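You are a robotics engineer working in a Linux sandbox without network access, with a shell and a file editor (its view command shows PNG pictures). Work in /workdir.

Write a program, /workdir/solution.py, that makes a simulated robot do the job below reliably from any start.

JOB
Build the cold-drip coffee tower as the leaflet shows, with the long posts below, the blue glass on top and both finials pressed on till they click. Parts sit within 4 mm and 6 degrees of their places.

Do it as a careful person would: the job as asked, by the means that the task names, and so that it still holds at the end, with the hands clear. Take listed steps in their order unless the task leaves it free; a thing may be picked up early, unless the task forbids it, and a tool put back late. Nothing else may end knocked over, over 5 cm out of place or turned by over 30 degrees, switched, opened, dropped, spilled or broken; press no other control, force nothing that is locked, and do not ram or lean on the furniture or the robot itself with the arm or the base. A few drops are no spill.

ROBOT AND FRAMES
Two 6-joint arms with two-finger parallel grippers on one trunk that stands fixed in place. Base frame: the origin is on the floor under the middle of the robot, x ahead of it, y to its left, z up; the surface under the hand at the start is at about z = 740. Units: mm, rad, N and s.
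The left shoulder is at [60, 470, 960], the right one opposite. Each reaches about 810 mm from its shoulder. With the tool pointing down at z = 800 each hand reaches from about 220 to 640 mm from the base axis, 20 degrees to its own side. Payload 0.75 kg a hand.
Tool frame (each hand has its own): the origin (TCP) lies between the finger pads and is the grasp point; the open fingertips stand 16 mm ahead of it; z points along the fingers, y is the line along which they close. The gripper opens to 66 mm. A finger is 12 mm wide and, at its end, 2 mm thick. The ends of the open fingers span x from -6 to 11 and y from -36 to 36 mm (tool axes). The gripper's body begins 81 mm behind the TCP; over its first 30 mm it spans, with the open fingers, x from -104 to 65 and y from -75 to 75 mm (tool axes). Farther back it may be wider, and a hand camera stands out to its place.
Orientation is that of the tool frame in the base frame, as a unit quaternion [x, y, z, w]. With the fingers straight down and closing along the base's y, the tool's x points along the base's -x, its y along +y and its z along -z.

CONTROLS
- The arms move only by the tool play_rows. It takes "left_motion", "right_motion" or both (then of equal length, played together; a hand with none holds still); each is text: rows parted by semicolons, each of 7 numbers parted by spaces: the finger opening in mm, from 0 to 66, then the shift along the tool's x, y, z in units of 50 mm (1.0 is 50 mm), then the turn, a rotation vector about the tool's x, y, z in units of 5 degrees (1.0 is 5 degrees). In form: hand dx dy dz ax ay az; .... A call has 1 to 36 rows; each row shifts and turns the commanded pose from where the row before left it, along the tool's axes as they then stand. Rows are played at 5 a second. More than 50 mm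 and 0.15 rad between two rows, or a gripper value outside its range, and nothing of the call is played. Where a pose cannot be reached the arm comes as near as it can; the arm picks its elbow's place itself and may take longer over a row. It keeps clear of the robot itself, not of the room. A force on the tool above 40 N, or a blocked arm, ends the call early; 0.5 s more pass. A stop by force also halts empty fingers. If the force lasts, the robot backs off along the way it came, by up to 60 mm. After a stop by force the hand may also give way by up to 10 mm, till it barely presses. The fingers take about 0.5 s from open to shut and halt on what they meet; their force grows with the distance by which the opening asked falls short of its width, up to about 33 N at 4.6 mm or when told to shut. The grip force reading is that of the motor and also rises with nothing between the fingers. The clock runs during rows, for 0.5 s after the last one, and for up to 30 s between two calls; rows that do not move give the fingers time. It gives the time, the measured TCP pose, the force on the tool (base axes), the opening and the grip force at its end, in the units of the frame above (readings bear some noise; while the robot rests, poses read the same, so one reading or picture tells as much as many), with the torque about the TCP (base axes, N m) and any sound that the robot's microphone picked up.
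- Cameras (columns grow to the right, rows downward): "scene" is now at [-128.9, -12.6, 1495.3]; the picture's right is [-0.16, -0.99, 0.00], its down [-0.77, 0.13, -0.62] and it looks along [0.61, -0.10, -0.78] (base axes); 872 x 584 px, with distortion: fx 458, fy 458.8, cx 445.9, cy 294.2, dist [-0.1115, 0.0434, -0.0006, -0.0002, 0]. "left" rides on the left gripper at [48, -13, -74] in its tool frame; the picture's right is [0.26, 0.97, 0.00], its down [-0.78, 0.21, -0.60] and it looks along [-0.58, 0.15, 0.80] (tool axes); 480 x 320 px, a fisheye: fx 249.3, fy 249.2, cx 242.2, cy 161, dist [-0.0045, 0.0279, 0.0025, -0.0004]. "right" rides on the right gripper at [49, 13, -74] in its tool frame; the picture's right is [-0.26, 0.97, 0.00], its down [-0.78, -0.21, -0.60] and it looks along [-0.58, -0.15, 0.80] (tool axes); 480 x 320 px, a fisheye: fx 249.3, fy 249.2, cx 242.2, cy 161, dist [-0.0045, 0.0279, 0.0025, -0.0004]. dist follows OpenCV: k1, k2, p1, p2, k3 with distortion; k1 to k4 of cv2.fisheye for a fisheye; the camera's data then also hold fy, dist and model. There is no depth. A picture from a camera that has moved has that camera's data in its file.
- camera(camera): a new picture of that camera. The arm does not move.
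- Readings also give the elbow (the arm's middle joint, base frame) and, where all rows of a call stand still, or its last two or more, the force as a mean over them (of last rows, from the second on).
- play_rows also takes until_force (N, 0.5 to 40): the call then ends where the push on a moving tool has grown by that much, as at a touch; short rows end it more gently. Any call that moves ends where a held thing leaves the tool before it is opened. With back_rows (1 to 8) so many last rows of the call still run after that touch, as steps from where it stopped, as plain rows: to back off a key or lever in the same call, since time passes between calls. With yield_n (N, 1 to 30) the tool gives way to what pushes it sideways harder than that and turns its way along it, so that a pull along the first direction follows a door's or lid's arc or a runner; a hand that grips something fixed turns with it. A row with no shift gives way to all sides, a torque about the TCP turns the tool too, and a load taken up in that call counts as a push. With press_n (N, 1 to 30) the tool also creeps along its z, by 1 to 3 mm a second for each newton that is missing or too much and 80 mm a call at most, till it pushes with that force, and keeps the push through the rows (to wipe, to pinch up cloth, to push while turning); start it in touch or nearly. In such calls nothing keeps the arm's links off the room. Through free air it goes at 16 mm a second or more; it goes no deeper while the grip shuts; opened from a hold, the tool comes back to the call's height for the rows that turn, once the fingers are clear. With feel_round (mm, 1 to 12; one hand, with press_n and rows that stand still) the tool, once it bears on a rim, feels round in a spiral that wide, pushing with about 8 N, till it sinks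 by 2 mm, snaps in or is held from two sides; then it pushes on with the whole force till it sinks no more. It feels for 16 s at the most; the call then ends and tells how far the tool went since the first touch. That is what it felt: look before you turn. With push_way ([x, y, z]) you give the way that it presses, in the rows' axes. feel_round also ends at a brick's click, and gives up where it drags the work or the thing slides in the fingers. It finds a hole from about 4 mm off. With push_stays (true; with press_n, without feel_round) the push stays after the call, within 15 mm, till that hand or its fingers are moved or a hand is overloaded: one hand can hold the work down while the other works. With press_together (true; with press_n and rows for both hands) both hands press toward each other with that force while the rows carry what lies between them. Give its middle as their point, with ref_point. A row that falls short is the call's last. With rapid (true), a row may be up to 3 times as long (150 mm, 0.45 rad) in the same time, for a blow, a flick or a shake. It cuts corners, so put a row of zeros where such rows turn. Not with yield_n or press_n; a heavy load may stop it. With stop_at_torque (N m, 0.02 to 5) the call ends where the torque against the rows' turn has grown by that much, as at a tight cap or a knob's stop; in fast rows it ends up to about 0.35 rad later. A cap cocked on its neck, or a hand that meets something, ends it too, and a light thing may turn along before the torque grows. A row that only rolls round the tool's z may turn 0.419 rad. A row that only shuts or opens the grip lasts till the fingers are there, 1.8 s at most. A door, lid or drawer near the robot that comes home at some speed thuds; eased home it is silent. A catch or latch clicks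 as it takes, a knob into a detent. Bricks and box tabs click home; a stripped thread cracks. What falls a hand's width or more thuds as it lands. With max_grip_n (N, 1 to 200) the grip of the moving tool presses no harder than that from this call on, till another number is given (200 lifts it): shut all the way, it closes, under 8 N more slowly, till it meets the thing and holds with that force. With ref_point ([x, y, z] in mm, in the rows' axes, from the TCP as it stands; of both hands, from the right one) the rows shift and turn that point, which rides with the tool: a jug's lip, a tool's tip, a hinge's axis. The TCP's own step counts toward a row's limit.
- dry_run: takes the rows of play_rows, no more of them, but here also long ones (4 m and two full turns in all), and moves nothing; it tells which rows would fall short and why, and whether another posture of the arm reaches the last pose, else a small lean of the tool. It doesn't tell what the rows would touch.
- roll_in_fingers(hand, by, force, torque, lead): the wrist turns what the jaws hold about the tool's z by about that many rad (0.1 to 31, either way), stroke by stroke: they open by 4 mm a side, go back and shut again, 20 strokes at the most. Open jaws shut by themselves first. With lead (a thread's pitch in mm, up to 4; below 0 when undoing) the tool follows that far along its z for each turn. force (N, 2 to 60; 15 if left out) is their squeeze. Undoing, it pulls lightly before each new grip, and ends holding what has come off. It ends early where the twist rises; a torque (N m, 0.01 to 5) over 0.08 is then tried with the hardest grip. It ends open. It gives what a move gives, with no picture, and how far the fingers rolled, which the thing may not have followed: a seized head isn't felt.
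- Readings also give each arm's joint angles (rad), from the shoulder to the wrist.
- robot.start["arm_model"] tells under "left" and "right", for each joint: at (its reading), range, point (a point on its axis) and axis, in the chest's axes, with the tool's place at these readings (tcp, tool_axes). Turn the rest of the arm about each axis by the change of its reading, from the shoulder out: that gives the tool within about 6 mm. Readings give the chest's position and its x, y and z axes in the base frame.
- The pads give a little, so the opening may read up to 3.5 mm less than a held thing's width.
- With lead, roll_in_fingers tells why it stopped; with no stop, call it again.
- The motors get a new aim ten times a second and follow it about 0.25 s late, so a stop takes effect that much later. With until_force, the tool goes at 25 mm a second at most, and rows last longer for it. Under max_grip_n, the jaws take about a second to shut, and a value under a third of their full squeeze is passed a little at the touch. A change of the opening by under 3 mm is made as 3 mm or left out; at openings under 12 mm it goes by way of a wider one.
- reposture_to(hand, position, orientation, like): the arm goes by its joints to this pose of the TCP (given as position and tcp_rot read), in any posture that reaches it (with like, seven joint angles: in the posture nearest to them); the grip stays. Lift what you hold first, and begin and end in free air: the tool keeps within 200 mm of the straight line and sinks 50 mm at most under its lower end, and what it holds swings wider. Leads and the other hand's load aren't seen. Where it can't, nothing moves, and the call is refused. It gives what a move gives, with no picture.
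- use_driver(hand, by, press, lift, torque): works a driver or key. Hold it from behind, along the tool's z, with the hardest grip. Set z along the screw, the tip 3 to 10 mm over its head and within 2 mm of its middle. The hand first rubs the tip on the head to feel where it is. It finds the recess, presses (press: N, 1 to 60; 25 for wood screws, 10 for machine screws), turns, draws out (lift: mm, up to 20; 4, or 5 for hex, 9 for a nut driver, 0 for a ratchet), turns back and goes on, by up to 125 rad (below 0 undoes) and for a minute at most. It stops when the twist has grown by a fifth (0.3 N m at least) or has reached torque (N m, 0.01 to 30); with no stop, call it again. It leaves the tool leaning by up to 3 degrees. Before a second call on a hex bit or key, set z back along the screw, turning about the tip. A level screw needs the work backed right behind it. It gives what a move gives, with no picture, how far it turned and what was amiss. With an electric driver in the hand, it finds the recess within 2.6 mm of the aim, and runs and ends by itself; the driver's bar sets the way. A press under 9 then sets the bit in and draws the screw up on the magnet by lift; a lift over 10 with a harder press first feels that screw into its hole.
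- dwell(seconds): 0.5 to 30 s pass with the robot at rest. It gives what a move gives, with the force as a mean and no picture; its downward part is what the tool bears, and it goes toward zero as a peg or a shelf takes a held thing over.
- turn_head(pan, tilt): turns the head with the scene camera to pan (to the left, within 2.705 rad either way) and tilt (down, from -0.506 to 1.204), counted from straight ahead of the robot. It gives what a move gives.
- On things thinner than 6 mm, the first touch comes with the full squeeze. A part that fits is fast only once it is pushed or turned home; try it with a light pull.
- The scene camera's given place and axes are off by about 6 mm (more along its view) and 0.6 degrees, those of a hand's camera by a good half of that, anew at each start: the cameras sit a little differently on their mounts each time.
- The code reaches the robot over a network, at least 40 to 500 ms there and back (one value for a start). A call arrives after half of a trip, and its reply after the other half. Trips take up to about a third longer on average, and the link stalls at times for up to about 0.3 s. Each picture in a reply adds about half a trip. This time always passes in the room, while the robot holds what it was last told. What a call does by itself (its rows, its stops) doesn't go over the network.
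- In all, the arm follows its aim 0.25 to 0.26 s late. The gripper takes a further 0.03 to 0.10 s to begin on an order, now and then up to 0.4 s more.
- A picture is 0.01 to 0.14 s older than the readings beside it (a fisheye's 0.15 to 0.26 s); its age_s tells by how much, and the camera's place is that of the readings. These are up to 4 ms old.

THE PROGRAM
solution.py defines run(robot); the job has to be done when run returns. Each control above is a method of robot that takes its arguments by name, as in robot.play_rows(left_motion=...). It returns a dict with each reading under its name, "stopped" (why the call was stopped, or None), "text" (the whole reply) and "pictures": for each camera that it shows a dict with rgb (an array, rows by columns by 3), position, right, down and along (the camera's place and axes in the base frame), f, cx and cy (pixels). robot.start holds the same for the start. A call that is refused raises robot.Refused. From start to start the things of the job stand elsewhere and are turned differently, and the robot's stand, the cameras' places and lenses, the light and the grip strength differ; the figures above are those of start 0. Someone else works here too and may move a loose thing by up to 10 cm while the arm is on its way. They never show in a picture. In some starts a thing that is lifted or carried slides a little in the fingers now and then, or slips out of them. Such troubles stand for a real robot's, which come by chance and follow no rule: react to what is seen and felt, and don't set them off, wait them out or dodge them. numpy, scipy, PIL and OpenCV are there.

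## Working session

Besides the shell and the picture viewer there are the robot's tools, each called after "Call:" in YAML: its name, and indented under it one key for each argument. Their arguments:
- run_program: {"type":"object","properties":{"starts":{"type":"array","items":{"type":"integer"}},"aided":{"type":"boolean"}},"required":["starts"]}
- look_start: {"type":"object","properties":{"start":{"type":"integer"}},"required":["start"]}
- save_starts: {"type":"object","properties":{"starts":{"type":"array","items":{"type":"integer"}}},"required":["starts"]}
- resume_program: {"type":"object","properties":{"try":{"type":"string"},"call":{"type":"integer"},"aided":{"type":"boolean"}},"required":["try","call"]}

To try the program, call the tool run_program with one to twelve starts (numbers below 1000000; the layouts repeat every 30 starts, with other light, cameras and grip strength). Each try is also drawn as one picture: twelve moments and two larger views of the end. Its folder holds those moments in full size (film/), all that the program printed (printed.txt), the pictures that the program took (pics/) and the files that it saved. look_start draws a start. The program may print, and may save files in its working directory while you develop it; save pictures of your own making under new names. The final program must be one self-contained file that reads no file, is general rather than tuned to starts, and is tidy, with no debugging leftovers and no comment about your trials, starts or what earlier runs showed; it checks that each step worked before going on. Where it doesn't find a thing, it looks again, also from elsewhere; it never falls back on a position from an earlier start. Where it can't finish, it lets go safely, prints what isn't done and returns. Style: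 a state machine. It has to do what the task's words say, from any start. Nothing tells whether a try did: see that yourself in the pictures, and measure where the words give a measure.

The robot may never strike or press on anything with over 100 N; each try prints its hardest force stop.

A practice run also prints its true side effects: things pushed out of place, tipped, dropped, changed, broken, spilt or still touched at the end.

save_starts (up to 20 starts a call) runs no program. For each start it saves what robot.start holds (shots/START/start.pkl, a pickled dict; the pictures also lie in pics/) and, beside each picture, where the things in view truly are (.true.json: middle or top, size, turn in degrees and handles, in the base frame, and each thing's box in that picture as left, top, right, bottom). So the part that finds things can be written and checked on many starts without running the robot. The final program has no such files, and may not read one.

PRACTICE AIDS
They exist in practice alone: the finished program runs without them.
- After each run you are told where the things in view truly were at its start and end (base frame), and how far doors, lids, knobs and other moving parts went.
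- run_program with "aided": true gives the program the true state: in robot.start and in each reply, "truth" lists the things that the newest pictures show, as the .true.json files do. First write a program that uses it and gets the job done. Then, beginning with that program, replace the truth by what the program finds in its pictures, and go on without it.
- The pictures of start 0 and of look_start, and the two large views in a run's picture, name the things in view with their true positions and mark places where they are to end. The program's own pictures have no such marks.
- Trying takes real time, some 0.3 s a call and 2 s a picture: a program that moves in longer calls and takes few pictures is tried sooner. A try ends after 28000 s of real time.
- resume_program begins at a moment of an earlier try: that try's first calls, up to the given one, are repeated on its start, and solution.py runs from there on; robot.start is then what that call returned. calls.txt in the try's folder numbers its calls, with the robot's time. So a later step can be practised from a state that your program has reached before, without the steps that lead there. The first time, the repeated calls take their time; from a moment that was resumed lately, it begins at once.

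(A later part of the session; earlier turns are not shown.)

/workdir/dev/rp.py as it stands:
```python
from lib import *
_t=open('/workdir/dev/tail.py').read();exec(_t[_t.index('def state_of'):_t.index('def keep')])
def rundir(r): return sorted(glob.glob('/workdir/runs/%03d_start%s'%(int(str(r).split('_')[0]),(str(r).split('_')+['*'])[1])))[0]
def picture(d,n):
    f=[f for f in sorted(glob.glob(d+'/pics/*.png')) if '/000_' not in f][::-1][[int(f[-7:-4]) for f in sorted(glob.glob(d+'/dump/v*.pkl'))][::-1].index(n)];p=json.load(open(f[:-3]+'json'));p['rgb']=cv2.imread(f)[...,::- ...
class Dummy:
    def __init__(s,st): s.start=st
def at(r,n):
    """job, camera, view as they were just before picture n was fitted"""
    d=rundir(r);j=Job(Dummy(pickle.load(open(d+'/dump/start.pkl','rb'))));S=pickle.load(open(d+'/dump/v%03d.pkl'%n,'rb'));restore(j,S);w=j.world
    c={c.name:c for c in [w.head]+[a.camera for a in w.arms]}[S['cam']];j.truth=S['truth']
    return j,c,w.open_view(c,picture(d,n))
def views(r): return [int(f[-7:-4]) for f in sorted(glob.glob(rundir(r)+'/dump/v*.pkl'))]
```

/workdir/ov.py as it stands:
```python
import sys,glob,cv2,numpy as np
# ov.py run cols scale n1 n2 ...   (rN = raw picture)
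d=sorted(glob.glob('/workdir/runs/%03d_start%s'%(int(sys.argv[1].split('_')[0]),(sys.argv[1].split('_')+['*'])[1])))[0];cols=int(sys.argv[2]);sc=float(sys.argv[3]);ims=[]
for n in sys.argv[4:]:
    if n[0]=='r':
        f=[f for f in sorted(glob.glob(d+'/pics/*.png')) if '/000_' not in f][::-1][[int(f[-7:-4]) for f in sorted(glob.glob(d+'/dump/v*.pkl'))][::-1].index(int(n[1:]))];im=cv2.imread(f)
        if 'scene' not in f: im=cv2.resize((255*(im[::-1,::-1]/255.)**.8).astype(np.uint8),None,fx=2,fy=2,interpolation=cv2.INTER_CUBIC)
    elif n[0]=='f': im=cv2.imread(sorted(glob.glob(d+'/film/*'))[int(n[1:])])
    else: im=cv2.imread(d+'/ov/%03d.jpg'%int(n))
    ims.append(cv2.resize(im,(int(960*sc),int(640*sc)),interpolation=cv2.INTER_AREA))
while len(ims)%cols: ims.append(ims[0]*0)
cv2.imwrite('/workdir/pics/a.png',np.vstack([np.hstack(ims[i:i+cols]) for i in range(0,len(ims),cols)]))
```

Call:
run_program:
  starts: [0,5,3,8]
  aided: true

```text
start 0: the program ran to its end; ended at 696 s after 410 calls; force stops 0; side effects: none; picture: runs/021_start0/film.png
truly, at the start (base frame, mm): iron tower base middle [537.0, -104.0, 759.0], turned 97.0 degrees; long post middle [537.0, 229.0, 817.0], turned -92.0 degrees; short post middle [533.0, 129.0, 797.0], turned -92.0 degrees; wooden bridge middle [295.0, 121.0, 746.0], turned -94.0 degrees; long post middle [535.0, 179.0, 817.0], turned -92.0 degrees; short post middle [531.0, 79.0, 797.0], turned -92.0 degrees; wooden bridge middle [416.0, 105.0, 746.0], turned -71.0 degrees; small carafe middle [397.0, -294.0, 778.0], turned 38.0 degrees; amber brewing glass middle [386.0, -93.0, 769.0], turned -8.0 degrees; stemmed filter middle [268.0, -141.0, 774.0], turned -63.0 degrees; blue water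 glass middle [509.0, -544.0, 780.0], turned -85.0 degrees; wooden lid middle [609.0, -340.0, 755.0], turned -76.0 degrees; brass finial middle [302.0, -371.0, 752.0], turned 13.0 degrees; brass finial middle [291.0, -248.0, 752.0], turned 138.0 degrees; coffee tower leaflet middle [790.0, -384.0, 873.0], turned -94.0 degrees; peg board middle [534.0, 154.0, 752.0], turned -92.0 degrees
truly, at the end (base frame, mm): iron tower base middle [537.0, -104.0, 759.0], turned 97.0 degrees; long post middle [546.0, -171.0, 827.0], turned -154.0 degrees; short post middle [546.0, -171.0, 924.0], turned -154.0 degrees; wooden bridge middle [538.0, -103.0, 871.0], turned -83.0 degrees; long post middle [528.0, -36.0, 827.0], turned -128.0 degrees; short post middle [528.0, -36.0, 924.0], turned -153.0 degrees; wooden bridge middle [536.0, -104.0, 954.0], turned -83.0 degrees; small carafe middle [538.0, -104.0, 798.0], turned 52.0 degrees; amber brewing glass middle [538.0, -102.0, 886.0], turned -18.0 degrees; stemmed filter middle [537.0, -103.0, 895.0], turned -108.0 degrees; blue water glass middle [536.0, -104.0, 980.0], turned -40.0 degrees; wooden lid middle [536.0, -105.0, 1028.0], turned -75.0 degrees; brass finial middle [546.0, -171.0, 973.0], turned -57.0 degrees; brass finial middle [528.0, -36.0, 973.0], turned 103.0 degrees; juice beaker middle [395.0, 755.0, 773.0], turned -90.0 degrees; auger middle [390.0, 845.0, 778.0], turned -90.0 degrees
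the tower is built

start 5: the program ran to its end; ended at 1235 s after 560 calls; force stops 0; side effects: none; picture: runs/021_start5/film.png
truly, at the start (base frame, mm): iron tower base middle [395.0, -21.0, 759.0], turned 38.0 degrees; long post middle [560.0, 210.0, 817.0], turned -73.0 degrees; short post middle [590.0, 115.0, 797.0], turned -73.0 degrees; wooden bridge middle [265.0, 199.0, 746.0], turned -77.0 degrees; long post middle [575.0, 162.0, 817.0], turned -73.0 degrees; short post middle [604.0, 67.0, 797.0], turned -73.0 degrees; wooden bridge middle [385.0, 245.0, 746.0], turned -99.0 degrees; small carafe middle [339.0, -453.0, 778.0], turned 122.0 degrees; amber brewing glass middle [409.0, -291.0, 769.0], turned -44.0 degrees; stemmed filter middle [299.0, -304.0, 774.0], turned 169.0 degrees; blue water glass middle [517.0, -177.0, 780.0], turned 174.0 degrees; wooden lid middle [236.0, -181.0, 755.0], turned -50.0 degrees; brass finial middle [235.0, 39.0, 752.0], turned 99.0 degrees; brass finial middle [569.0, -16.0, 752.0], turned 87.0 degrees; peg board middle [582.0, 139.0, 752.0], turned -73.0 degrees
truly, at the end (base frame, mm): iron tower base middle [395.0, -21.0, 759.0], turned 38.0 degrees; long post middle [344.0, -65.0, 828.0], turned -117.0 degrees; short post middle [455.0, 14.0, 924.0], turned -81.0 degrees; wooden bridge middle [400.0, -26.0, 871.0], turned -142.0 degrees; long post middle [451.0, 18.0, 828.0], turned -93.0 degrees; short post middle [352.0, -69.0, 925.0], turned -105.0 degrees; wooden bridge middle [421.0, -69.0, 936.0], turned -179.0 degrees; small carafe middle [396.0, -20.0, 798.0], turned 172.0 degrees; amber brewing glass middle [400.0, -26.0, 886.0], turned -18.0 degrees; stemmed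 filter middle [401.0, -26.0, 895.0], turned -176.0 degrees; blue water glass middle [517.0, -177.0, 780.0], turned 174.0 degrees; wooden lid middle [236.0, -181.0, 755.0], turned -50.0 degrees; brass finial middle [422.0, -200.0, 752.0], turned -101.0 degrees; brass finial middle [418.0, 18.0, 771.0], turned 60.0 degrees; juice beaker middle [345.0, 855.0, 773.0], turned -90.0 degrees
trouble: the finial is not home
trouble: the left arm cannot reach along its way
trouble: the left arm cannot reach along its way
trouble: the finial is not home
trouble: the finial is not where it was
trouble: the finial is not where it was
trouble: the finial is not where it was
trouble: the finial is not seen in the fingers
trouble: the finial is not seen in the fingers
trouble: the finial is not seen in the fingers
not done: finial, finial, blue glass, lid

start 3: the program ran to its end; ended at 730 s after 409 calls; force stops 0; side effects: none; picture: runs/021_start3/film.png
truly, at the start (base frame, mm): iron tower base middle [464.0, -76.0, 759.0], turned -99.0 degrees; long post middle [652.0, 256.0, 817.0], turned -116.0 degrees; short post middle [609.0, 166.0, 797.0], turned -116.0 degrees; wooden bridge middle [305.0, -99.0, 746.0], turned -79.0 degrees; long post middle [630.0, 211.0, 817.0], turned -116.0 degrees; short post middle [587.0, 121.0, 797.0], turned -116.0 degrees; wooden bridge middle [390.0, 194.0, 746.0], turned -129.0 degrees; small carafe middle [414.0, -465.0, 778.0], turned -100.0 degrees; amber brewing glass middle [560.0, -432.0, 769.0], turned 72.0 degrees; stemmed filter middle [400.0, -223.0, 774.0], turned -1.0 degrees; blue water glass middle [599.0, -181.0, 780.0], turned -73.0 degrees; wooden lid middle [334.0, -370.0, 755.0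], turned -122.0 degrees; brass finial middle [632.0, -114.0, 752.0], turned -93.0 degrees; brass finial middle [344.0, 49.0, 752.0], turned -169.0 degrees; juice beaker middle [395.0, 805.0, 773.0], turned -90.0 degrees; coffee tower leaflet middle [794.0, -349.0, 873.0], turned -87.0 degrees
truly, at the end (base frame, mm): iron tower base middle [464.0, -76.0, 759.0], turned -99.0 degrees; long post middle [454.0, -143.0, 827.0], turned -84.0 degrees; short post middle [475.0, -8.0, 924.0], turned -136.0 degrees; wooden bridge middle [464.0, -76.0, 871.0], turned -99.0 degrees; long post middle [475.0, -8.0, 827.0], turned -134.0 degrees; short post middle [454.0, -143.0, 924.0], turned -75.0 degrees; wooden bridge middle [465.0, -75.0, 954.0], turned -99.0 degrees; small carafe middle [466.0, -75.0, 798.0], turned -55.0 degrees; amber brewing glass middle [465.0, -77.0, 886.0], turned 105.0 degrees; stemmed filter middle [465.0, -77.0, 895.0], turned -5.0 degrees; blue water glass middle [466.0, -75.0, 980.0], turned -64.0 degrees; wooden lid middle [466.0, -76.0, 1028.0], turned -113.0 degrees; brass finial middle [454.0, -143.0, 973.0], turned -95.0 degrees; brass finial middle [475.0, -8.0, 973.0], turned 162.0 degrees; juice beaker middle [395.0, 805.0, 773.0], turned -90.0 degrees
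the tower is built

start 8: the program ran to its end; ended at 639 s after 384 calls; force stops 0; side effects: none; picture: runs/021_start8/film.png
truly, at the start (base frame, mm): iron tower base middle [421.0, -69.0, 759.0], turned -6.0 degrees; long post middle [483.0, 239.0, 817.0], turned -95.0 degrees; short post middle [475.0, 140.0, 797.0], turned -95.0 degrees; wooden bridge middle [283.0, 296.0, 746.0], turned -125.0 degrees; long post middle [479.0, 189.0, 817.0], turned -95.0 degrees; short post middle [471.0, 90.0, 797.0], turned -95.0 degrees; wooden bridge middle [603.0, 67.0, 746.0], turned 66.0 degrees; small carafe middle [379.0, -274.0, 778.0], turned -9.0 degrees; amber brewing glass middle [590.0, -155.0, 769.0], turned -89.0 degrees; stemmed filter middle [279.0, -152.0, 774.0], turned 96.0 degrees; blue water glass middle [578.0, -311.0, 780.0], turned -95.0 degrees; wooden lid middle [266.0, -347.0, 755.0], turned -24.0 degrees; brass finial middle [369.0, 123.0, 752.0], turned 21.0 degrees; brass finial middle [204.0, -191.0, 752.0], turned -51.0 degrees; peg board middle [477.0, 165.0, 752.0], turned -95.0 degrees
truly, at the end (base frame, mm): iron tower base middle [421.0, -69.0, 759.0], turned -6.0 degrees; long post middle [353.0, -62.0, 827.0], turned -126.0 degrees; short post middle [489.0, -76.0, 924.0], turned -125.0 degrees; wooden bridge middle [422.0, -70.0, 871.0], turned -6.0 degrees; long post middle [489.0, -77.0, 827.0], turned -42.0 degrees; short post middle [353.0, -62.0, 924.0], turned -113.0 degrees; wooden bridge middle [421.0, -70.0, 954.0], turned -6.0 degrees; small carafe middle [421.0, -69.0, 798.0], turned 9.0 degrees; amber brewing glass middle [423.0, -70.0, 886.0], turned -71.0 degrees; stemmed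 filter middle [423.0, -69.0, 895.0], turned 90.0 degrees; blue water glass middle [422.0, -69.0, 980.0], turned -65.0 degrees; wooden lid middle [421.0, -70.0, 1028.0], turned -90.0 degrees; brass finial middle [489.0, -76.0, 973.0], turned 16.0 degrees; brass finial middle [353.0, -62.0, 973.0], turned -177.0 degrees
the tower is built
```

```bash
cd /workdir; for d in runs/021*; do echo == $d; grep -n '^##\|^END\|seek\|find\|extra\|Error' $d/out.txt | cut -c1-170; done
```

```text
== runs/021_start0
134:      seek long post 55 -> 76 moved [-2.1  0.7 -1.3] turned 0.7
283:      seek short post 58 -> 70 moved [-3.5  2.8  0.2] turned 3.7
285:      seek short post 54 -> 93 moved [ 1.6 -1.9 -0.6] turned 1.7
422:   extra 319 {'heard': 'snap'}
467:   extra 354 {'heard': 'snap'}
527:      seek lid 51 -> 70 moved [ 0.7  0.5 -0. ] turned 2.9
547:## the tower is built
548:END real 1386 /workdir/runs/021_start0 True
== runs/021_start3
164:      seek bridge 49 -> 75 moved [-0.2  3.5 -2.1] turned 0.5
352:      seek bridge 20 -> 92 moved [-0.   2.2  3.5] turned 3.8
362:      seek bridge 61 -> 79 moved [-0.2  0.   2.6] turned 1.8
367:      seek bridge 55 -> 85 moved [-0.3  0.7  1.1] turned 1.4
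392:      seek finial 15 -> 73 moved [-1.3 -1.3  2.1] turned 2.5
412:   extra 313 {'heard': 'snap'}
452:      seek finial 41 -> 58 moved [-0.4 -0.3  1.3] turned 0.8
464:   extra 354 {'heard': 'snap'}
526:      seek lid 45 -> 64 moved [-0.2 -0.2 -0. ] turned 2.0
529:      seek lid 55 -> 70 moved [ 0.7  0.7 -0.3] turned 2.5
544:## the tower is built
545:END real 1491 /workdir/runs/021_start3 True
== runs/021_start5
372:      seek finial 44 -> 59 moved [0.8 0.2 0.4] turned 9.5
388:   extra 296 {'heard': 'thud'}
395:## trouble: the finial is not home
399:      find finial 1 was [445.5  25.8 962.2] -> False
400:      find finial 31 was [445.5  25.8 962.2] -> False
405:      find finial 1 was [445.5  25.7 962.2] -> False
406:      find finial 31 was [445.5  25.7 962.2] -> False
409:      find finial 1 was [445.5  25.7 962.2] -> False
410:      find finial 31 was [445.5  25.7 962.2] -> False
413:      find finial 1 was [445.5  25.7 962.2] -> False
414:      find finial 31 was [445.5  25.7 962.2] -> False
417:      find finial 1 was [445.5  25.7 962.2] -> False
418:      find finial 31 was [445.5  25.7 962.2] -> False
421:      find finial 1 was [445.5  25.7 962.2] -> False
422:      find finial 31 was [445.5  25.7 962.2] -> False
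425:      find finial 1 was [445.5  25.7 962.2] -> False
426:      find finial 31 was [445.5  25.7 962.2] -> False
429:      find finial 1 was [445.5  25.7 962.2] -> False
430:      find finial 31 was [445.5  25.7 962.2] -> False
433:      find finial 1 was [445.5  25.7 962.2] -> False
434:      find finial 31 was [445.5  25.7 962.2] -> False
437:      find finial 1 was [445.5  25.8 962.1] -> False
438:      find finial 31 was [445.5  25.8 962.1] -> False
441:      find finial 1 was [445.5  25.7 962.1] -> False
442:      find finial 31 was [445.5  25.7 962.1] -> False
445:      find finial 1 was [445.5  25.7 962.1] -> False
446:      find finial 31 was [445.5  25.7 962.1] -> False
449:      find finial 1 was [445.5  25.7 962.2] -> False
450:      find finial 31 was [445.5  25.7 962.2] -> False
453:      find finial 1 was [445.5  25.7 962.2] -> False
454:      find finial 31 was [445.5  25.7 962.2] -> False
457:      find finial 1 was [445.5  25.7 962.1] -> False
458:      find finial 31 was [445.5  25.7 962.1] -> False
461:      find finial 1 was [445.5  25.7 962.1] -> (array([232.3,  20.7, 740. ]), 0)
464:      find finial 1 was [232.4  21.1 740. ] -> False
489:      seek finial 34 -> 70 moved [ 4.8 -4.4  1.6] turned 23.1
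491:## trouble: the left arm cannot reach along its way
506:      find finial 1 was [232.3  40.6 740. ] -> False
540:## trouble: the left arm cannot reach along its way
554:      find finial 1 was [232.5  40.6 740. ] -> False
584:   extra 420 {'heard': 'thud'}
591:## trouble: the finial is not home
595:      find finial 1 was [232.5  40.4 740. ] -> (array([266.1, 179.8, 740. ]), 0)
596:      find finial 1 was [446.3  23.8 961.8] -> False
597:      find finial 31 was [446.3  23.8 961.8] -> False
602:      find finial 1 was [446.3  23.8 961.8] -> False
603:      find finial 31 was [446.3  23.8 961.8] -> False
606:      find finial 1 was [446.3  23.7 961.8] -> False
607:      find finial 31 was [446.3  23.7 961.8] -> False
610:      find finial 1 was [266.2 179.9 740. ] -> False
611:      find finial 1 was [446.3  23.7 961.8] -> False
612:      find finial 31 was [446.3  23.7 961.8] -> False
615:      find lid 1 was [ 234.7 -178.9  740. ] -> False
616:      find finial 1 was [446.4  23.7 961.8] -> False
617:      find finial 31 was [446.4  23.7 961.8] -> False
620:      find finial 1 was [446.2  23.8 961.8] -> False
621:      find finial 31 was [446.2  23.8 961.8] -> False
624:      find finial 1 was [446.3  23.8 961.8] -> False
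625:      find finial 31 was [446.3  23.8 961.8] -> False
628:      find finial 1 was [446.3  23.8 961.8] -> False
629:      find finial 31 was [446.3  23.8 961.8] -> False
632:      find finial 1 was [446.3  23.8 961.8] -> False
633:      find finial 31 was [446.3  23.8 961.8] -> False
636:      find finial 1 was [446.3  23.8 961.8] -> False
637:      find finial 31 was [446.3  23.8 961.8] -> False
640:      find finial 1 was [266.2 180.3 740. ] -> False
641:      find finial 1 was [446.2  23.9 961.8] -> False
642:      find finial 31 was [446.2  23.9 961.8] -> False
645:      find finial 1 was [446.2  23.9 961.8] -> False
646:      find finial 31 was [446.2  23.9 961.8] -> False
649:      find finial 1 was [266.2 180.3 740. ] -> False
650:      find finial 1 was [446.2  23.9 961.8] -> False
651:      find finial 31 was [446.2  23.9 961.8] -> False
654:      find finial 1 was [446.2  23.9 961.8] -> False
655:      find finial 31 was [446.2  23.9 961.8] -> False
658:      find finial 1 was [446.2  23.9 961.8] -> False
659:      find finial 31 was [446.2  23.9 961.8] -> False
662:      find finial 1 was [266.2 180.3 740. ] -> (array([264.5, 165.3, 740. ]), 0)
663:      find finial 1 was [446.3  24.  961.8] -> False
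664:      find finial 31 was [446.3  24.  961.8] -> (array([254. , 188. , 749.6]), 87)
667:      find finial 1 was [264.1 164.4 740. ] -> False
672:## trouble: the finial is not where it was
677:      find finial 1 was [264.1 164.5 740. ] -> False
678:      find finial 31 was [264.1 164.5 740. ] -> False
683:      find finial 1 was [264.1 164.5 740. ] -> False
684:      find finial 31 was [264.1 164.5 740. ] -> False
687:      find finial 1 was [264.1 164.4 740. ] -> False
688:      find finial 31 was [264.1 164.4 740. ] -> False
689:      find finial 1 was [254.2 181.8 749.6] -> False
692:      find finial 1 was [264.2 164.5 740. ] -> False
693:      find finial 31 was [264.2 164.5 740. ] -> False
696:      find finial 1 was [264.2 164.5 740. ] -> False
697:      find finial 31 was [264.2 164.5 740. ] -> False
700:      find finial 1 was [264.2 164.4 740. ] -> False
701:      find finial 31 was [264.2 164.4 740. ] -> False
704:      find finial 1 was [264.2 164.4 740. ] -> False
705:      find finial 31 was [264.2 164.4 740. ] -> False
708:      find finial 1 was [264.2 164.4 740. ] -> False
709:      find finial 31 was [264.2 164.4 740. ] -> False
712:      find finial 1 was [264.2 164.4 740. ] -> False
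713:      find finial 31 was [264.2 164.4 740. ] -> False
716:      find finial 1 was [264.2 164.5 740. ] -> False
717:      find finial 31 was [264.2 164.5 740. ] -> False
720:      find finial 1 was [264.2 164.5 740. ] -> False
721:      find finial 31 was [264.2 164.5 740. ] -> False
724:      find finial 1 was [264.2 164.4 740. ] -> False
725:      find finial 31 was [264.2 164.4 740. ] -> False
728:      find finial 1 was [264.2 164.4 740. ] -> False
729:      find finial 31 was [264.2 164.4 740. ] -> False
732:      find finial 1 was [264.2 164.4 740. ] -> False
733:      find finial 31 was [264.2 164.4 740. ] -> False
736:      find finial 1 was [264.2 164.4 740. ] -> False
737:      find finial 31 was [264.2 164.4 740. ] -> False
740:      find finial 1 was [264.2 164.4 740. ] -> False
741:      find finial 31 was [264.2 164.4 740. ] -> False
746:      find finial 1 was [263.8 164.3 740. ] -> False
751:## trouble: the finial is not where it was
756:      find finial 1 was [263.8 164.3 740. ] -> False
757:      find finial 31 was [263.8 164.3 740. ] -> False
762:      find finial 1 was [263.8 164.3 740. ] -> False
763:      find finial 31 was [263.8 164.3 740. ] -> False
766:      find finial 1 was [263.8 164.3 740. ] -> False
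767:      find finial 31 was [263.8 164.3 740. ] -> False
770:      find finial 1 was [263.8 164.3 740. ] -> False
771:      find finial 31 was [263.8 164.3 740. ] -> False
774:      find finial 1 was [263.8 164.3 740. ] -> False
775:      find finial 31 was [263.8 164.3 740. ] -> False
778:      find finial 1 was [263.8 164.3 740. ] -> False
779:      find finial 31 was [263.8 164.3 740. ] -> False
782:      find finial 1 was [263.8 164.3 740. ] -> False
783:      find finial 31 was [263.8 164.3 740. ] -> False
786:      find lid 1 was [ 234.7 -178.6  740. ] -> False
787:      find finial 1 was [263.8 164.3 740. ] -> False
788:      find finial 31 was [263.8 164.3 740. ] -> False
791:      find finial 1 was [263.8 164.3 740. ] -> False
792:      find finial 31 was [263.8 164.3 740. ] -> False
795:      find finial 1 was [263.8 164.3 740. ] -> False
796:      find finial 31 was [263.8 164.3 740. ] -> False
799:      find finial 1 was [263.8 164.3 740. ] -> False
800:      find finial 31 was [263.8 164.3 740. ] -> False
803:      find finial 1 was [263.8 164.3 740. ] -> False
804:      find finial 31 was [263.8 164.3 740. ] -> False
807:      find finial 1 was [263.8 164.3 740. ] -> False
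808:      find finial 31 was [263.8 164.3 740. ] -> False
811:      find finial 1 was [263.8 164.3 740. ] -> False
812:      find finial 31 was [263.8 164.3 740. ] -> False
815:      find finial 1 was [263.8 164.3 740. ] -> False
816:      find finial 31 was [263.8 164.3 740. ] -> False
819:      find finial 1 was [263.8 164.3 740. ] -> False
820:      find finial 31 was [263.8 164.3 740. ] -> False
825:      find finial 1 was [263.7 163.9 740. ] -> False
830:      seek finial 6 -> 48 moved [ 0.1 18.2  0. ] turned 0.6
831:## trouble: the finial is not where it was
835:      find finial 1 was [254.4 180.3 749.6] -> False
842:      seek finial 27 -> 70 moved [ -0.1 -11.9   0. ] turned 8.0
845:      seek finial 40 -> 73 moved [ 1.6 -1.3  0. ] turned 0.0
856:## trouble: the finial is not seen in the fingers
864:## trouble: the finial is not seen in the fingers
870:## trouble: the finial is not seen in the fingers
873:## not done: finial, finial, blue glass, lid
874:END real 2199 /workdir/runs/021_start5 True
== runs/021_start8
6:      find finial 1 was False -> False
9:      find finial 1 was False -> False
12:      find finial 1 was False -> (array([ 197.3, -189.5,  740. ]), 0)
372:      seek finial 45 -> 75 moved [-0.4 -0.4  1.3] turned 2.8
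375:      seek finial 55 -> 83 moved [ 1.1  0.8 -1.4] turned 2.9
396:   extra 296 {'heard': 'snap'}
441:   extra 331 {'heard': 'snap'}
477:      seek blue glass 58 -> 79 moved [ 0.8  0.9 -0.7] turned 0.4
505:      seek lid 61 -> 80 moved [-0.3  0.2  0.6] turned 0.9
519:## the tower is built
520:END real 1315 /workdir/runs/021_start8 True
```

```bash
cd /workdir && sed -n 345,398p runs/021_start5/out.txt | cut -c1-200; python3 ov.py 21_5 3 0.6 283 284 286 287 292 293 295 297 298
```

```text
CHOOSE [9] call 259 t 515 real 950 
APPROACH [9] call 259 t 515 real 952 finial right pitch 40 w 21 side 1 stop None at [565.9  -9.5 740. ]
   260 527s mv R to [547. -42. 806.] err [0.5 1.4 4.2] dq [ 2 -6 -1 -5 -1  9] F [-6 -4  3] w 40.0 g 0
   261 look R finia 96 | err [-3.1  6.5  0. ] tilt 0 | mean 94 of 6 
   262 530s mv R to [557. -25. 783.] err [-0.9  1.2  0.3] dq [ 3 -1  0 -4 -2  5] F [-8 -6  3] w 40.0 g 0
   263 look R finia 95 | err [-3.1  6.5  0. ] tilt 0 | mean 98 of 5 
   264 533s mv R to [565. -11. 764.] err [-1.1  0.4  1.9] dq [  1  -7  10   8  -4 -10] F [-10  -7   2] w 40.0 g 0
   265 535s mv R to [565. -11. 764.] err [-0.4  0.7  1.5] dq [ 1 -4  4  6 -4 -7] F [-6 -5  2] w 40.0 g 0
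GRASP [9] call 265 t 535 real 972 
   267 538s mv R to [565. -10. 791.] err [-1.2 -0.  -3.8] dq [ 0  8 -8  0 10 -1] F [11  8 -5] w 20.2 g 33
   268 look R finia 87 | err [-2.3  8.  -0.6] tilt 1 | mean 96 of 5 
CARRY [9] call 268 t 538 real 979 
   269 543s mv L to [ 404.  108. 1021.] err [-1.1 -1.2 -0.3] dq [  3   0   3  11  -4 -12] F [ 6 -5  0] w 65.5 g 0
   270 547s mv R to [ 444.   24. 1021.] err [-0.6  0.6 -0.8] dq [ 3  4 -8 -5 11  3] F [ 8 10  0] w 20.2 g 33
ALIGN [9] call 270 t 547 real 991 
   271 look R finia 90 off [-0.2  1.2 32.3] (1.3) sig [1.  0.9 0.6] lean 1.8 inhand [-0.3 -0.1  3.1] | err [-1.5  6.9  0.1] tilt 2 | mean 95 of 8 
   272 look L finia 89 off [-1.6 -0.  33.3] (1.6) sig [0.4 0.4 0.3] lean 1.8 inhand [ 0.4 -0.   1.4] | err [-2.7  5.7  1.1] tilt 2 | mean 88 of 12 finge:31
   273 551s mv R to [ 444.   24. 1005.] err [-0.2  0.1 -1.2] dq [ 0  3 -3  2  6  0] F [ 5  7 -1] w 20.2 g 33
   274 look R finia 92 off [-0.2  0.  16.8] (0.2) sig [0.4 0.4 0.3] lean 1.0 inhand [ 0.3 -0.   1.5] | err [-2.4  5.6  0.6] tilt 4 | mean 91 of 7 
   275 look L finia 85 off [-0.3  0.  16.9] (0.3) sig [0.3 0.3 0.2] lean 0.8 inhand [ 0.3 -0.1  1.4] | err [-2.5  5.5  0.7] tilt 4 | mean 88 of 12 finge:26
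INSERT [9] call 275 t 551 real 1004 
   276 556s mv R to [444.  24. 990.] err [ 0.4 -0.8 -1.6] dq [-1  1  2 -3  0  3] F [2 2 4] w 20.2 g 32
   277 look R finia 82 off [0.8 0.1 1.2] (0.9) sig [0.8 0.8 0.4] lean 1.0 inhand [ 0.1 -0.1  2. ] | err [-2.3  6.6  1. ] tilt 5 | mean 94 of 5 
   278 look L finia 54 off [ 0.5 -0.3  1.4] (0.5) sig [0.4 0.4 0.3] lean 0.7 inhand [ 0.3 -0.1  1.5] | err [-2.6  6.3  1.2] tilt 5 | mean 87 of 12 finia:54 finge:34
   279 560s mv R to [444.  24. 985.] err [-0.1 -0.9  3.6] dq [ 0 -8  3 -3 -1  2] F [6 8 0] w 20.2 g 33
   280 look R finia 76 off [ 0.5 -0.2  1.5] (0.6) sig [0.8 0.8 0.4] lean 0.8 inhand [ 0.  -0.1  2.1] | err [-2.6  6.3  0.3] tilt 6 | mean 93 of 5 
   281 look L finia 44 off [ 0.3 -0.5  1.6] (0.6) sig [0.4 0.5 0.3] lean 0.9 inhand [ 0.2 -0.1  1.7] | err [-1.9  6.   0.4] tilt 6 | mean 87 of 12 finia:44 finge:38
      seek finial 44 -> 59 moved [0.8 0.2 0.4] turned 9.5
RELEASE [9] call 281 t 560 real 1046 
   283 566s mv R to [ 418.   -8. 1027.] err [ 0.  -0.7 -0.4] dq [-1 -1  3 -1 -1 -2] F [ 6  7 -1] w 40.2 g 0
PRESS [9] call 283 t 566 real 1059 
   284 look R finia 88 | err [-3.3  4.9  0.2] tilt 0 | mean 94 of 6 
   285 570s mv R to [ 442.   22. 1016.] err [ 0.   1.  -0.2] dq [ 2  3 -5 -4  2 -1] F [-6 -6 -2] w 0.0 g 23
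   286 look R finia 84 | err [-3.4  4.9  0.2] tilt 0 | mean 96 of 5 
   287 574s mv R to [ 442.   22. 1003.] err [0.3 0.1 0.9] dq [ 0 -1  0 -3 -2  6] F [0 1 3] w 0.0 g 23
   288 push 8 [0.8 0.3 1.5] [1.6, 2.4, 11.3]
   289 push 15 [0.2 0.5 1.1] [-2.2, -4.1, 14.8]
   290 push 21 [-0.1  1.2  1.2] [-0.7, -1.1, 18.9]
   291 push 26 [ -6.9  -0.2 -25. ] [1.4, 4.0, 10.0]
   292 push 31 [-10.6   0.8 -25.3] [-5.6, -5.4, 13.7]
   293 push 36 [-13.8   2.3 -25. ] [-6.0, -5.2, 16.7]
   294 push 41 [-16.4   4.  -25.3] [-7.0, -4.8, 20.0]
   295 push 0 [  0.3  -0.4 -11.7] [3.3, 5.2, -2.3]
   extra 296 {'heard': 'thud'}
   296 593s mv R to [ 423.   -0. 1042.] err [1.3 1.4 0.2] dq [ -3   5  -8  13   0 -13] F [6 8 1] w 0.0 g 24
PRESS [9] call 297 t 594 real 1158 
   298 look R finia 1 | err [ 27.6   7.9 203.2] tilt 87 | mean 60 of 6 bridg:3 finia:1
INSPECT [9] call 298 t 594 real 1160 
   299 look R finia 2 | err [ 27.6   7.9 203.2] tilt 87 | mean 60 of 6 bridg:3 finia:2
   300 look L finia 15 | err [ 27.5   7.8 203.2] tilt 87 | mean 80 of 11 bridg:25 finia:15
## trouble: the finial is not home
RECOVER [9] call 300 t 594 real 1166 
TAKE_STOCK [9] call 301 t 600 real 1168 
   302 look S finia 5 | err [ 27.5   7.8 203.2] tilt 87 | mean 75 of 16 short:55 bridg:18 finia:5[ WARN:0@0.022] global loadsave.cpp:275 findDecoder imread_('/workdir/runs/021_start5/ov/283.jpg'): can't open/read file: check file path/integrity
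Traceback (most recent call last):
  File "/workdir/ov.py", line 10, in <module>
    ims.append(cv2.resize(im,(int(960*sc),int(640*sc)),interpolation=cv2.INTER_AREA))
               ~~~~~~~~~~^^^^^^^^^^^^^^^^^^^^^^^^^^^^^^^^^^^^^^^^^^^^^^^^^^^^^^^^^^^
cv2.error: OpenCV(4.12.0) /io/opencv/modules/imgproc/src/resize.cpp:4208: error: (-215:Assertion failed) !ssize.empty() in function 'resize'
```

```bash
cd /workdir && python3 ov.py 21_5 3 0.6 280 281 284 286 298 300
```

```text
(no output)
```

View /workdir/pics/a.png

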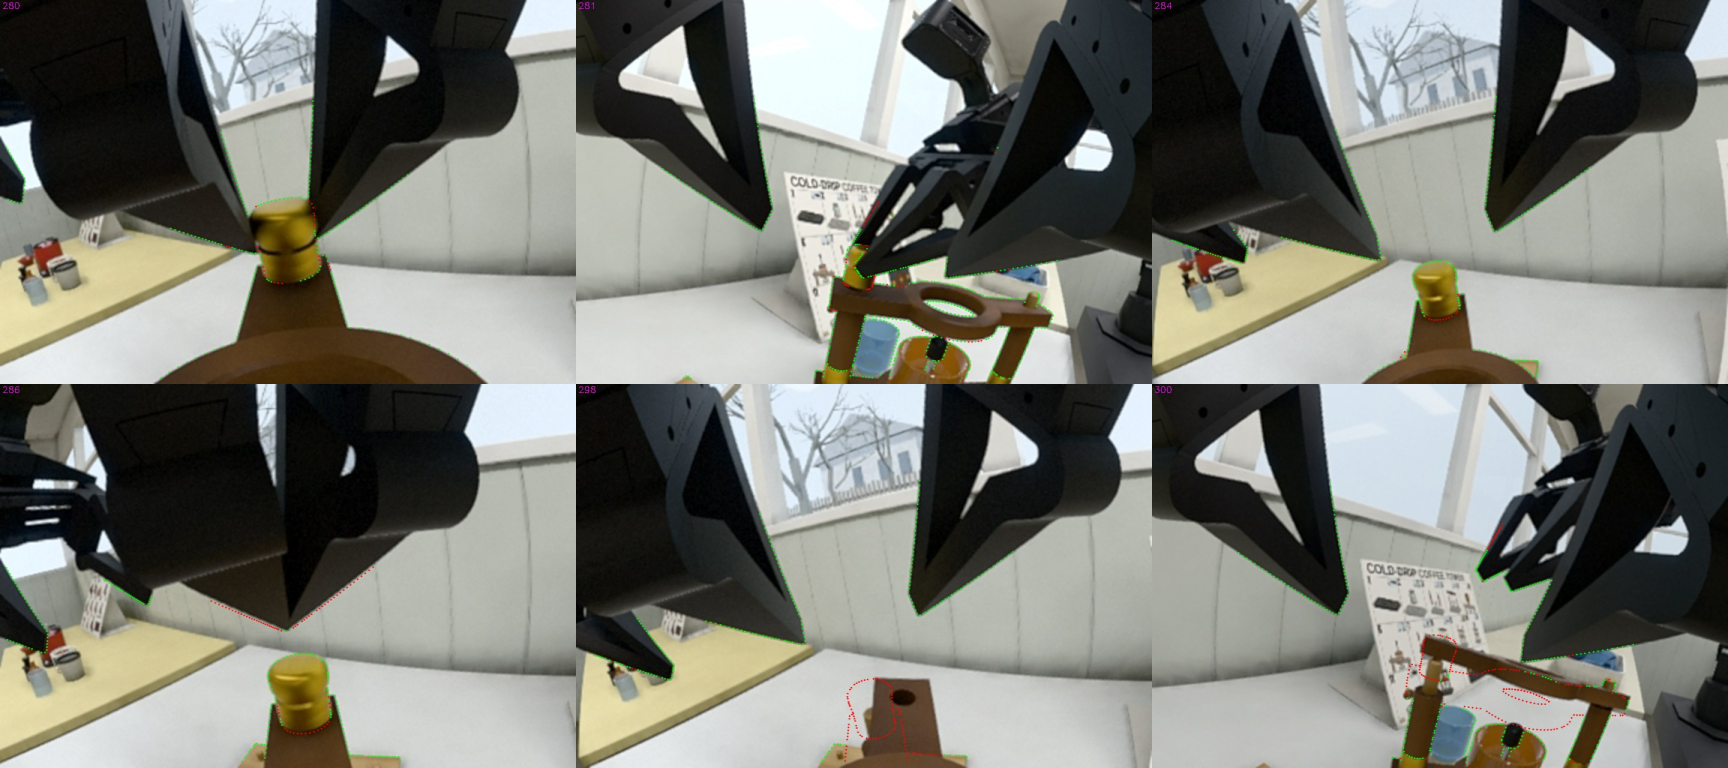

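```bash
cd /workdir && for d in runs/021*; do echo == $d; grep  'push\|snap\|^APPROACH.*finial' $d/out.txt | cut -c1-100; done; export OMP_NUM_THREADS=1; python3 crop.py finial 21_5:263 21_5:274 21_5:275 21_5:286
```

```text
== runs/021_start0
APPROACH [9] call 289 t 498 real 912 finial right pitch 40 w 21 side 1 stop None at [ 296.7 -246.4  
   317 push 8 [ 0.3 -0.4  1.1] [-3.5, -4.8, 7.5]
   318 push 15 [1.5 0.3 0.9] [1.0, 0.7, 16.1]
   extra 319 {'heard': 'snap'}
   319 push 21 [ 1.4  0.2 -0.4] [2.9, 3.1, 20.3]
   320 push 0 [0.3 0.  0.5] [0.0, 0.4, -1.2]
APPROACH [10] call 324 t 555 real 1056 finial right pitch 20 w 21 side -1 stop None at [ 307.8 -369.
   353 push 8 [-0.5 -0.9  0.3] [-4.4, -2.2, 7.8]
   extra 354 {'heard': 'snap'}
   354 push 15 [-0.2 -1.2 -1. ] [-4.6, -2.1, 13.2]
   355 push 0 [-0.2 -0.3 -0.2] [0.0, -0.6, -0.1]
== runs/021_start3
APPROACH [9] call 283 t 506 real 975 finial right pitch 30 w 21 side 1 stop None at [339.2  53.5 740
   311 push 8 [-0.2 -0.9  0.6] [-4.6, -4.9, 7.7]
   312 push 15 [ 0.4 -0.8  0.2] [-2.4, -3.5, 13.8]
   extra 313 {'heard': 'snap'}
   313 push 21 [ 1.  -0.9 -0.8] [0.8, 1.7, 20.4]
   314 push 0 [ 0.4 -0.4  0.2] [0.1, 0.1, -1.1]
APPROACH [10] call 318 t 568 real 1120 finial right pitch 30 w 21 side -1 stop None at [ 627.2 -109.
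   350 push 8 [0.3 0.6 0.9] [0.4, -0.2, 11.4]
   351 push 15 [0.4 0.9 0.7] [2.3, 1.3, 16.3]
   352 push 21 [0.1 1.  0.6] [-1.0, -1.2, 19.1]
   353 push 26 [0.  1.3 0.6] [1.1, 0.8, 22.5]
   extra 354 {'heard': 'snap'}
   354 push 31 [-1.2  1.4 -0.9] [-1.2, -1.2, 24.6]
   355 push 0 [-0.9  0.4  0. ] [-0.5, -0.3, 1.6]
== runs/021_start5
APPROACH [9] call 259 t 515 real 952 finial right pitch 40 w 21 side 1 stop None at [565.9  -9.5 740
   288 push 8 [0.8 0.3 1.5] [1.6, 2.4, 11.3]
   289 push 15 [0.2 0.5 1.1] [-2.2, -4.1, 14.8]
   290 push 21 [-0.1  1.2  1.2] [-0.7, -1.1, 18.9]
   291 push 26 [ -6.9  -0.2 -25. ] [1.4, 4.0, 10.0]
   292 push 31 [-10.6   0.8 -25.3] [-5.6, -5.4, 13.7]
   293 push 36 [-13.8   2.3 -25. ] [-6.0, -5.2, 16.7]
   294 push 41 [-16.4   4.  -25.3] [-7.0, -4.8, 20.0]
   295 push 0 [  0.3  -0.4 -11.7] [3.3, 5.2, -2.3]
APPROACH [9] call 334 t 686 real 1297 finial left pitch 20 w 21 side 1 stop None at [231.7  43.  740
APPROACH [9] call 363 t 751 real 1438 finial left pitch 20 w 21 side 1 stop None at [439.4 171.9 740
APPROACH [9] call 397 t 812 real 1574 finial left pitch 20 w 21 side 1 stop None at [550.  368.6 740
APPROACH [9] call 458 t 946 real 1788 finial left pitch 10 w 21 side None stop [550. 370. 740.] at [
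APPROACH [9] call 497 t 1052 real 1936 finial left pitch 10 w 21 side None stop [550. 370. 740.] at 
APPROACH [9] call 536 t 1159 real 2083 finial left pitch 10 w 21 side None stop [550. 370. 740.] at 
APPROACH [9] call 540 t 1172 real 2103 finial right pitch 40 w 21 side 1 stop None at [263.8 182.1 7
== runs/021_start8
APPROACH [9] call 262 t 435 real 823 finial right pitch 30 w 21 side -1 stop None at [365.1 123.6 74
   294 push 8 [ 1.1 -0.8  0.2] [1.6, 0.1, 10.2]
   295 push 15 [ 2.  -1.5 -1.3] [3.4, 2.8, 14.5]
   extra 296 {'heard': 'snap'}
   296 push 21 [ 2.6 -3.1 -1.1] [-3.2, -3.5, 16.8]
   297 push 0 [ 0.9 -0.8 -0.3] [-0.8, -0.9, -0.3]
APPROACH [10] call 301 t 504 real 996 finial right pitch 30 w 21 side 1 stop None at [ 199.9 -189.5 
   329 push 8 [1.5 0.1 0.8] [1.5, 0.1, 10.3]
   330 push 15 [2.1 0.3 0.7] [0.9, 0.2, 14.6]
   extra 331 {'heard': 'snap'}
   331 push 21 [ 2.5  0.2 -0.5] [4.3, 3.7, 20.6]
   332 push 0 [-0.1 -0.9  0.2] [-1.6, -2.0, -1.6]
```

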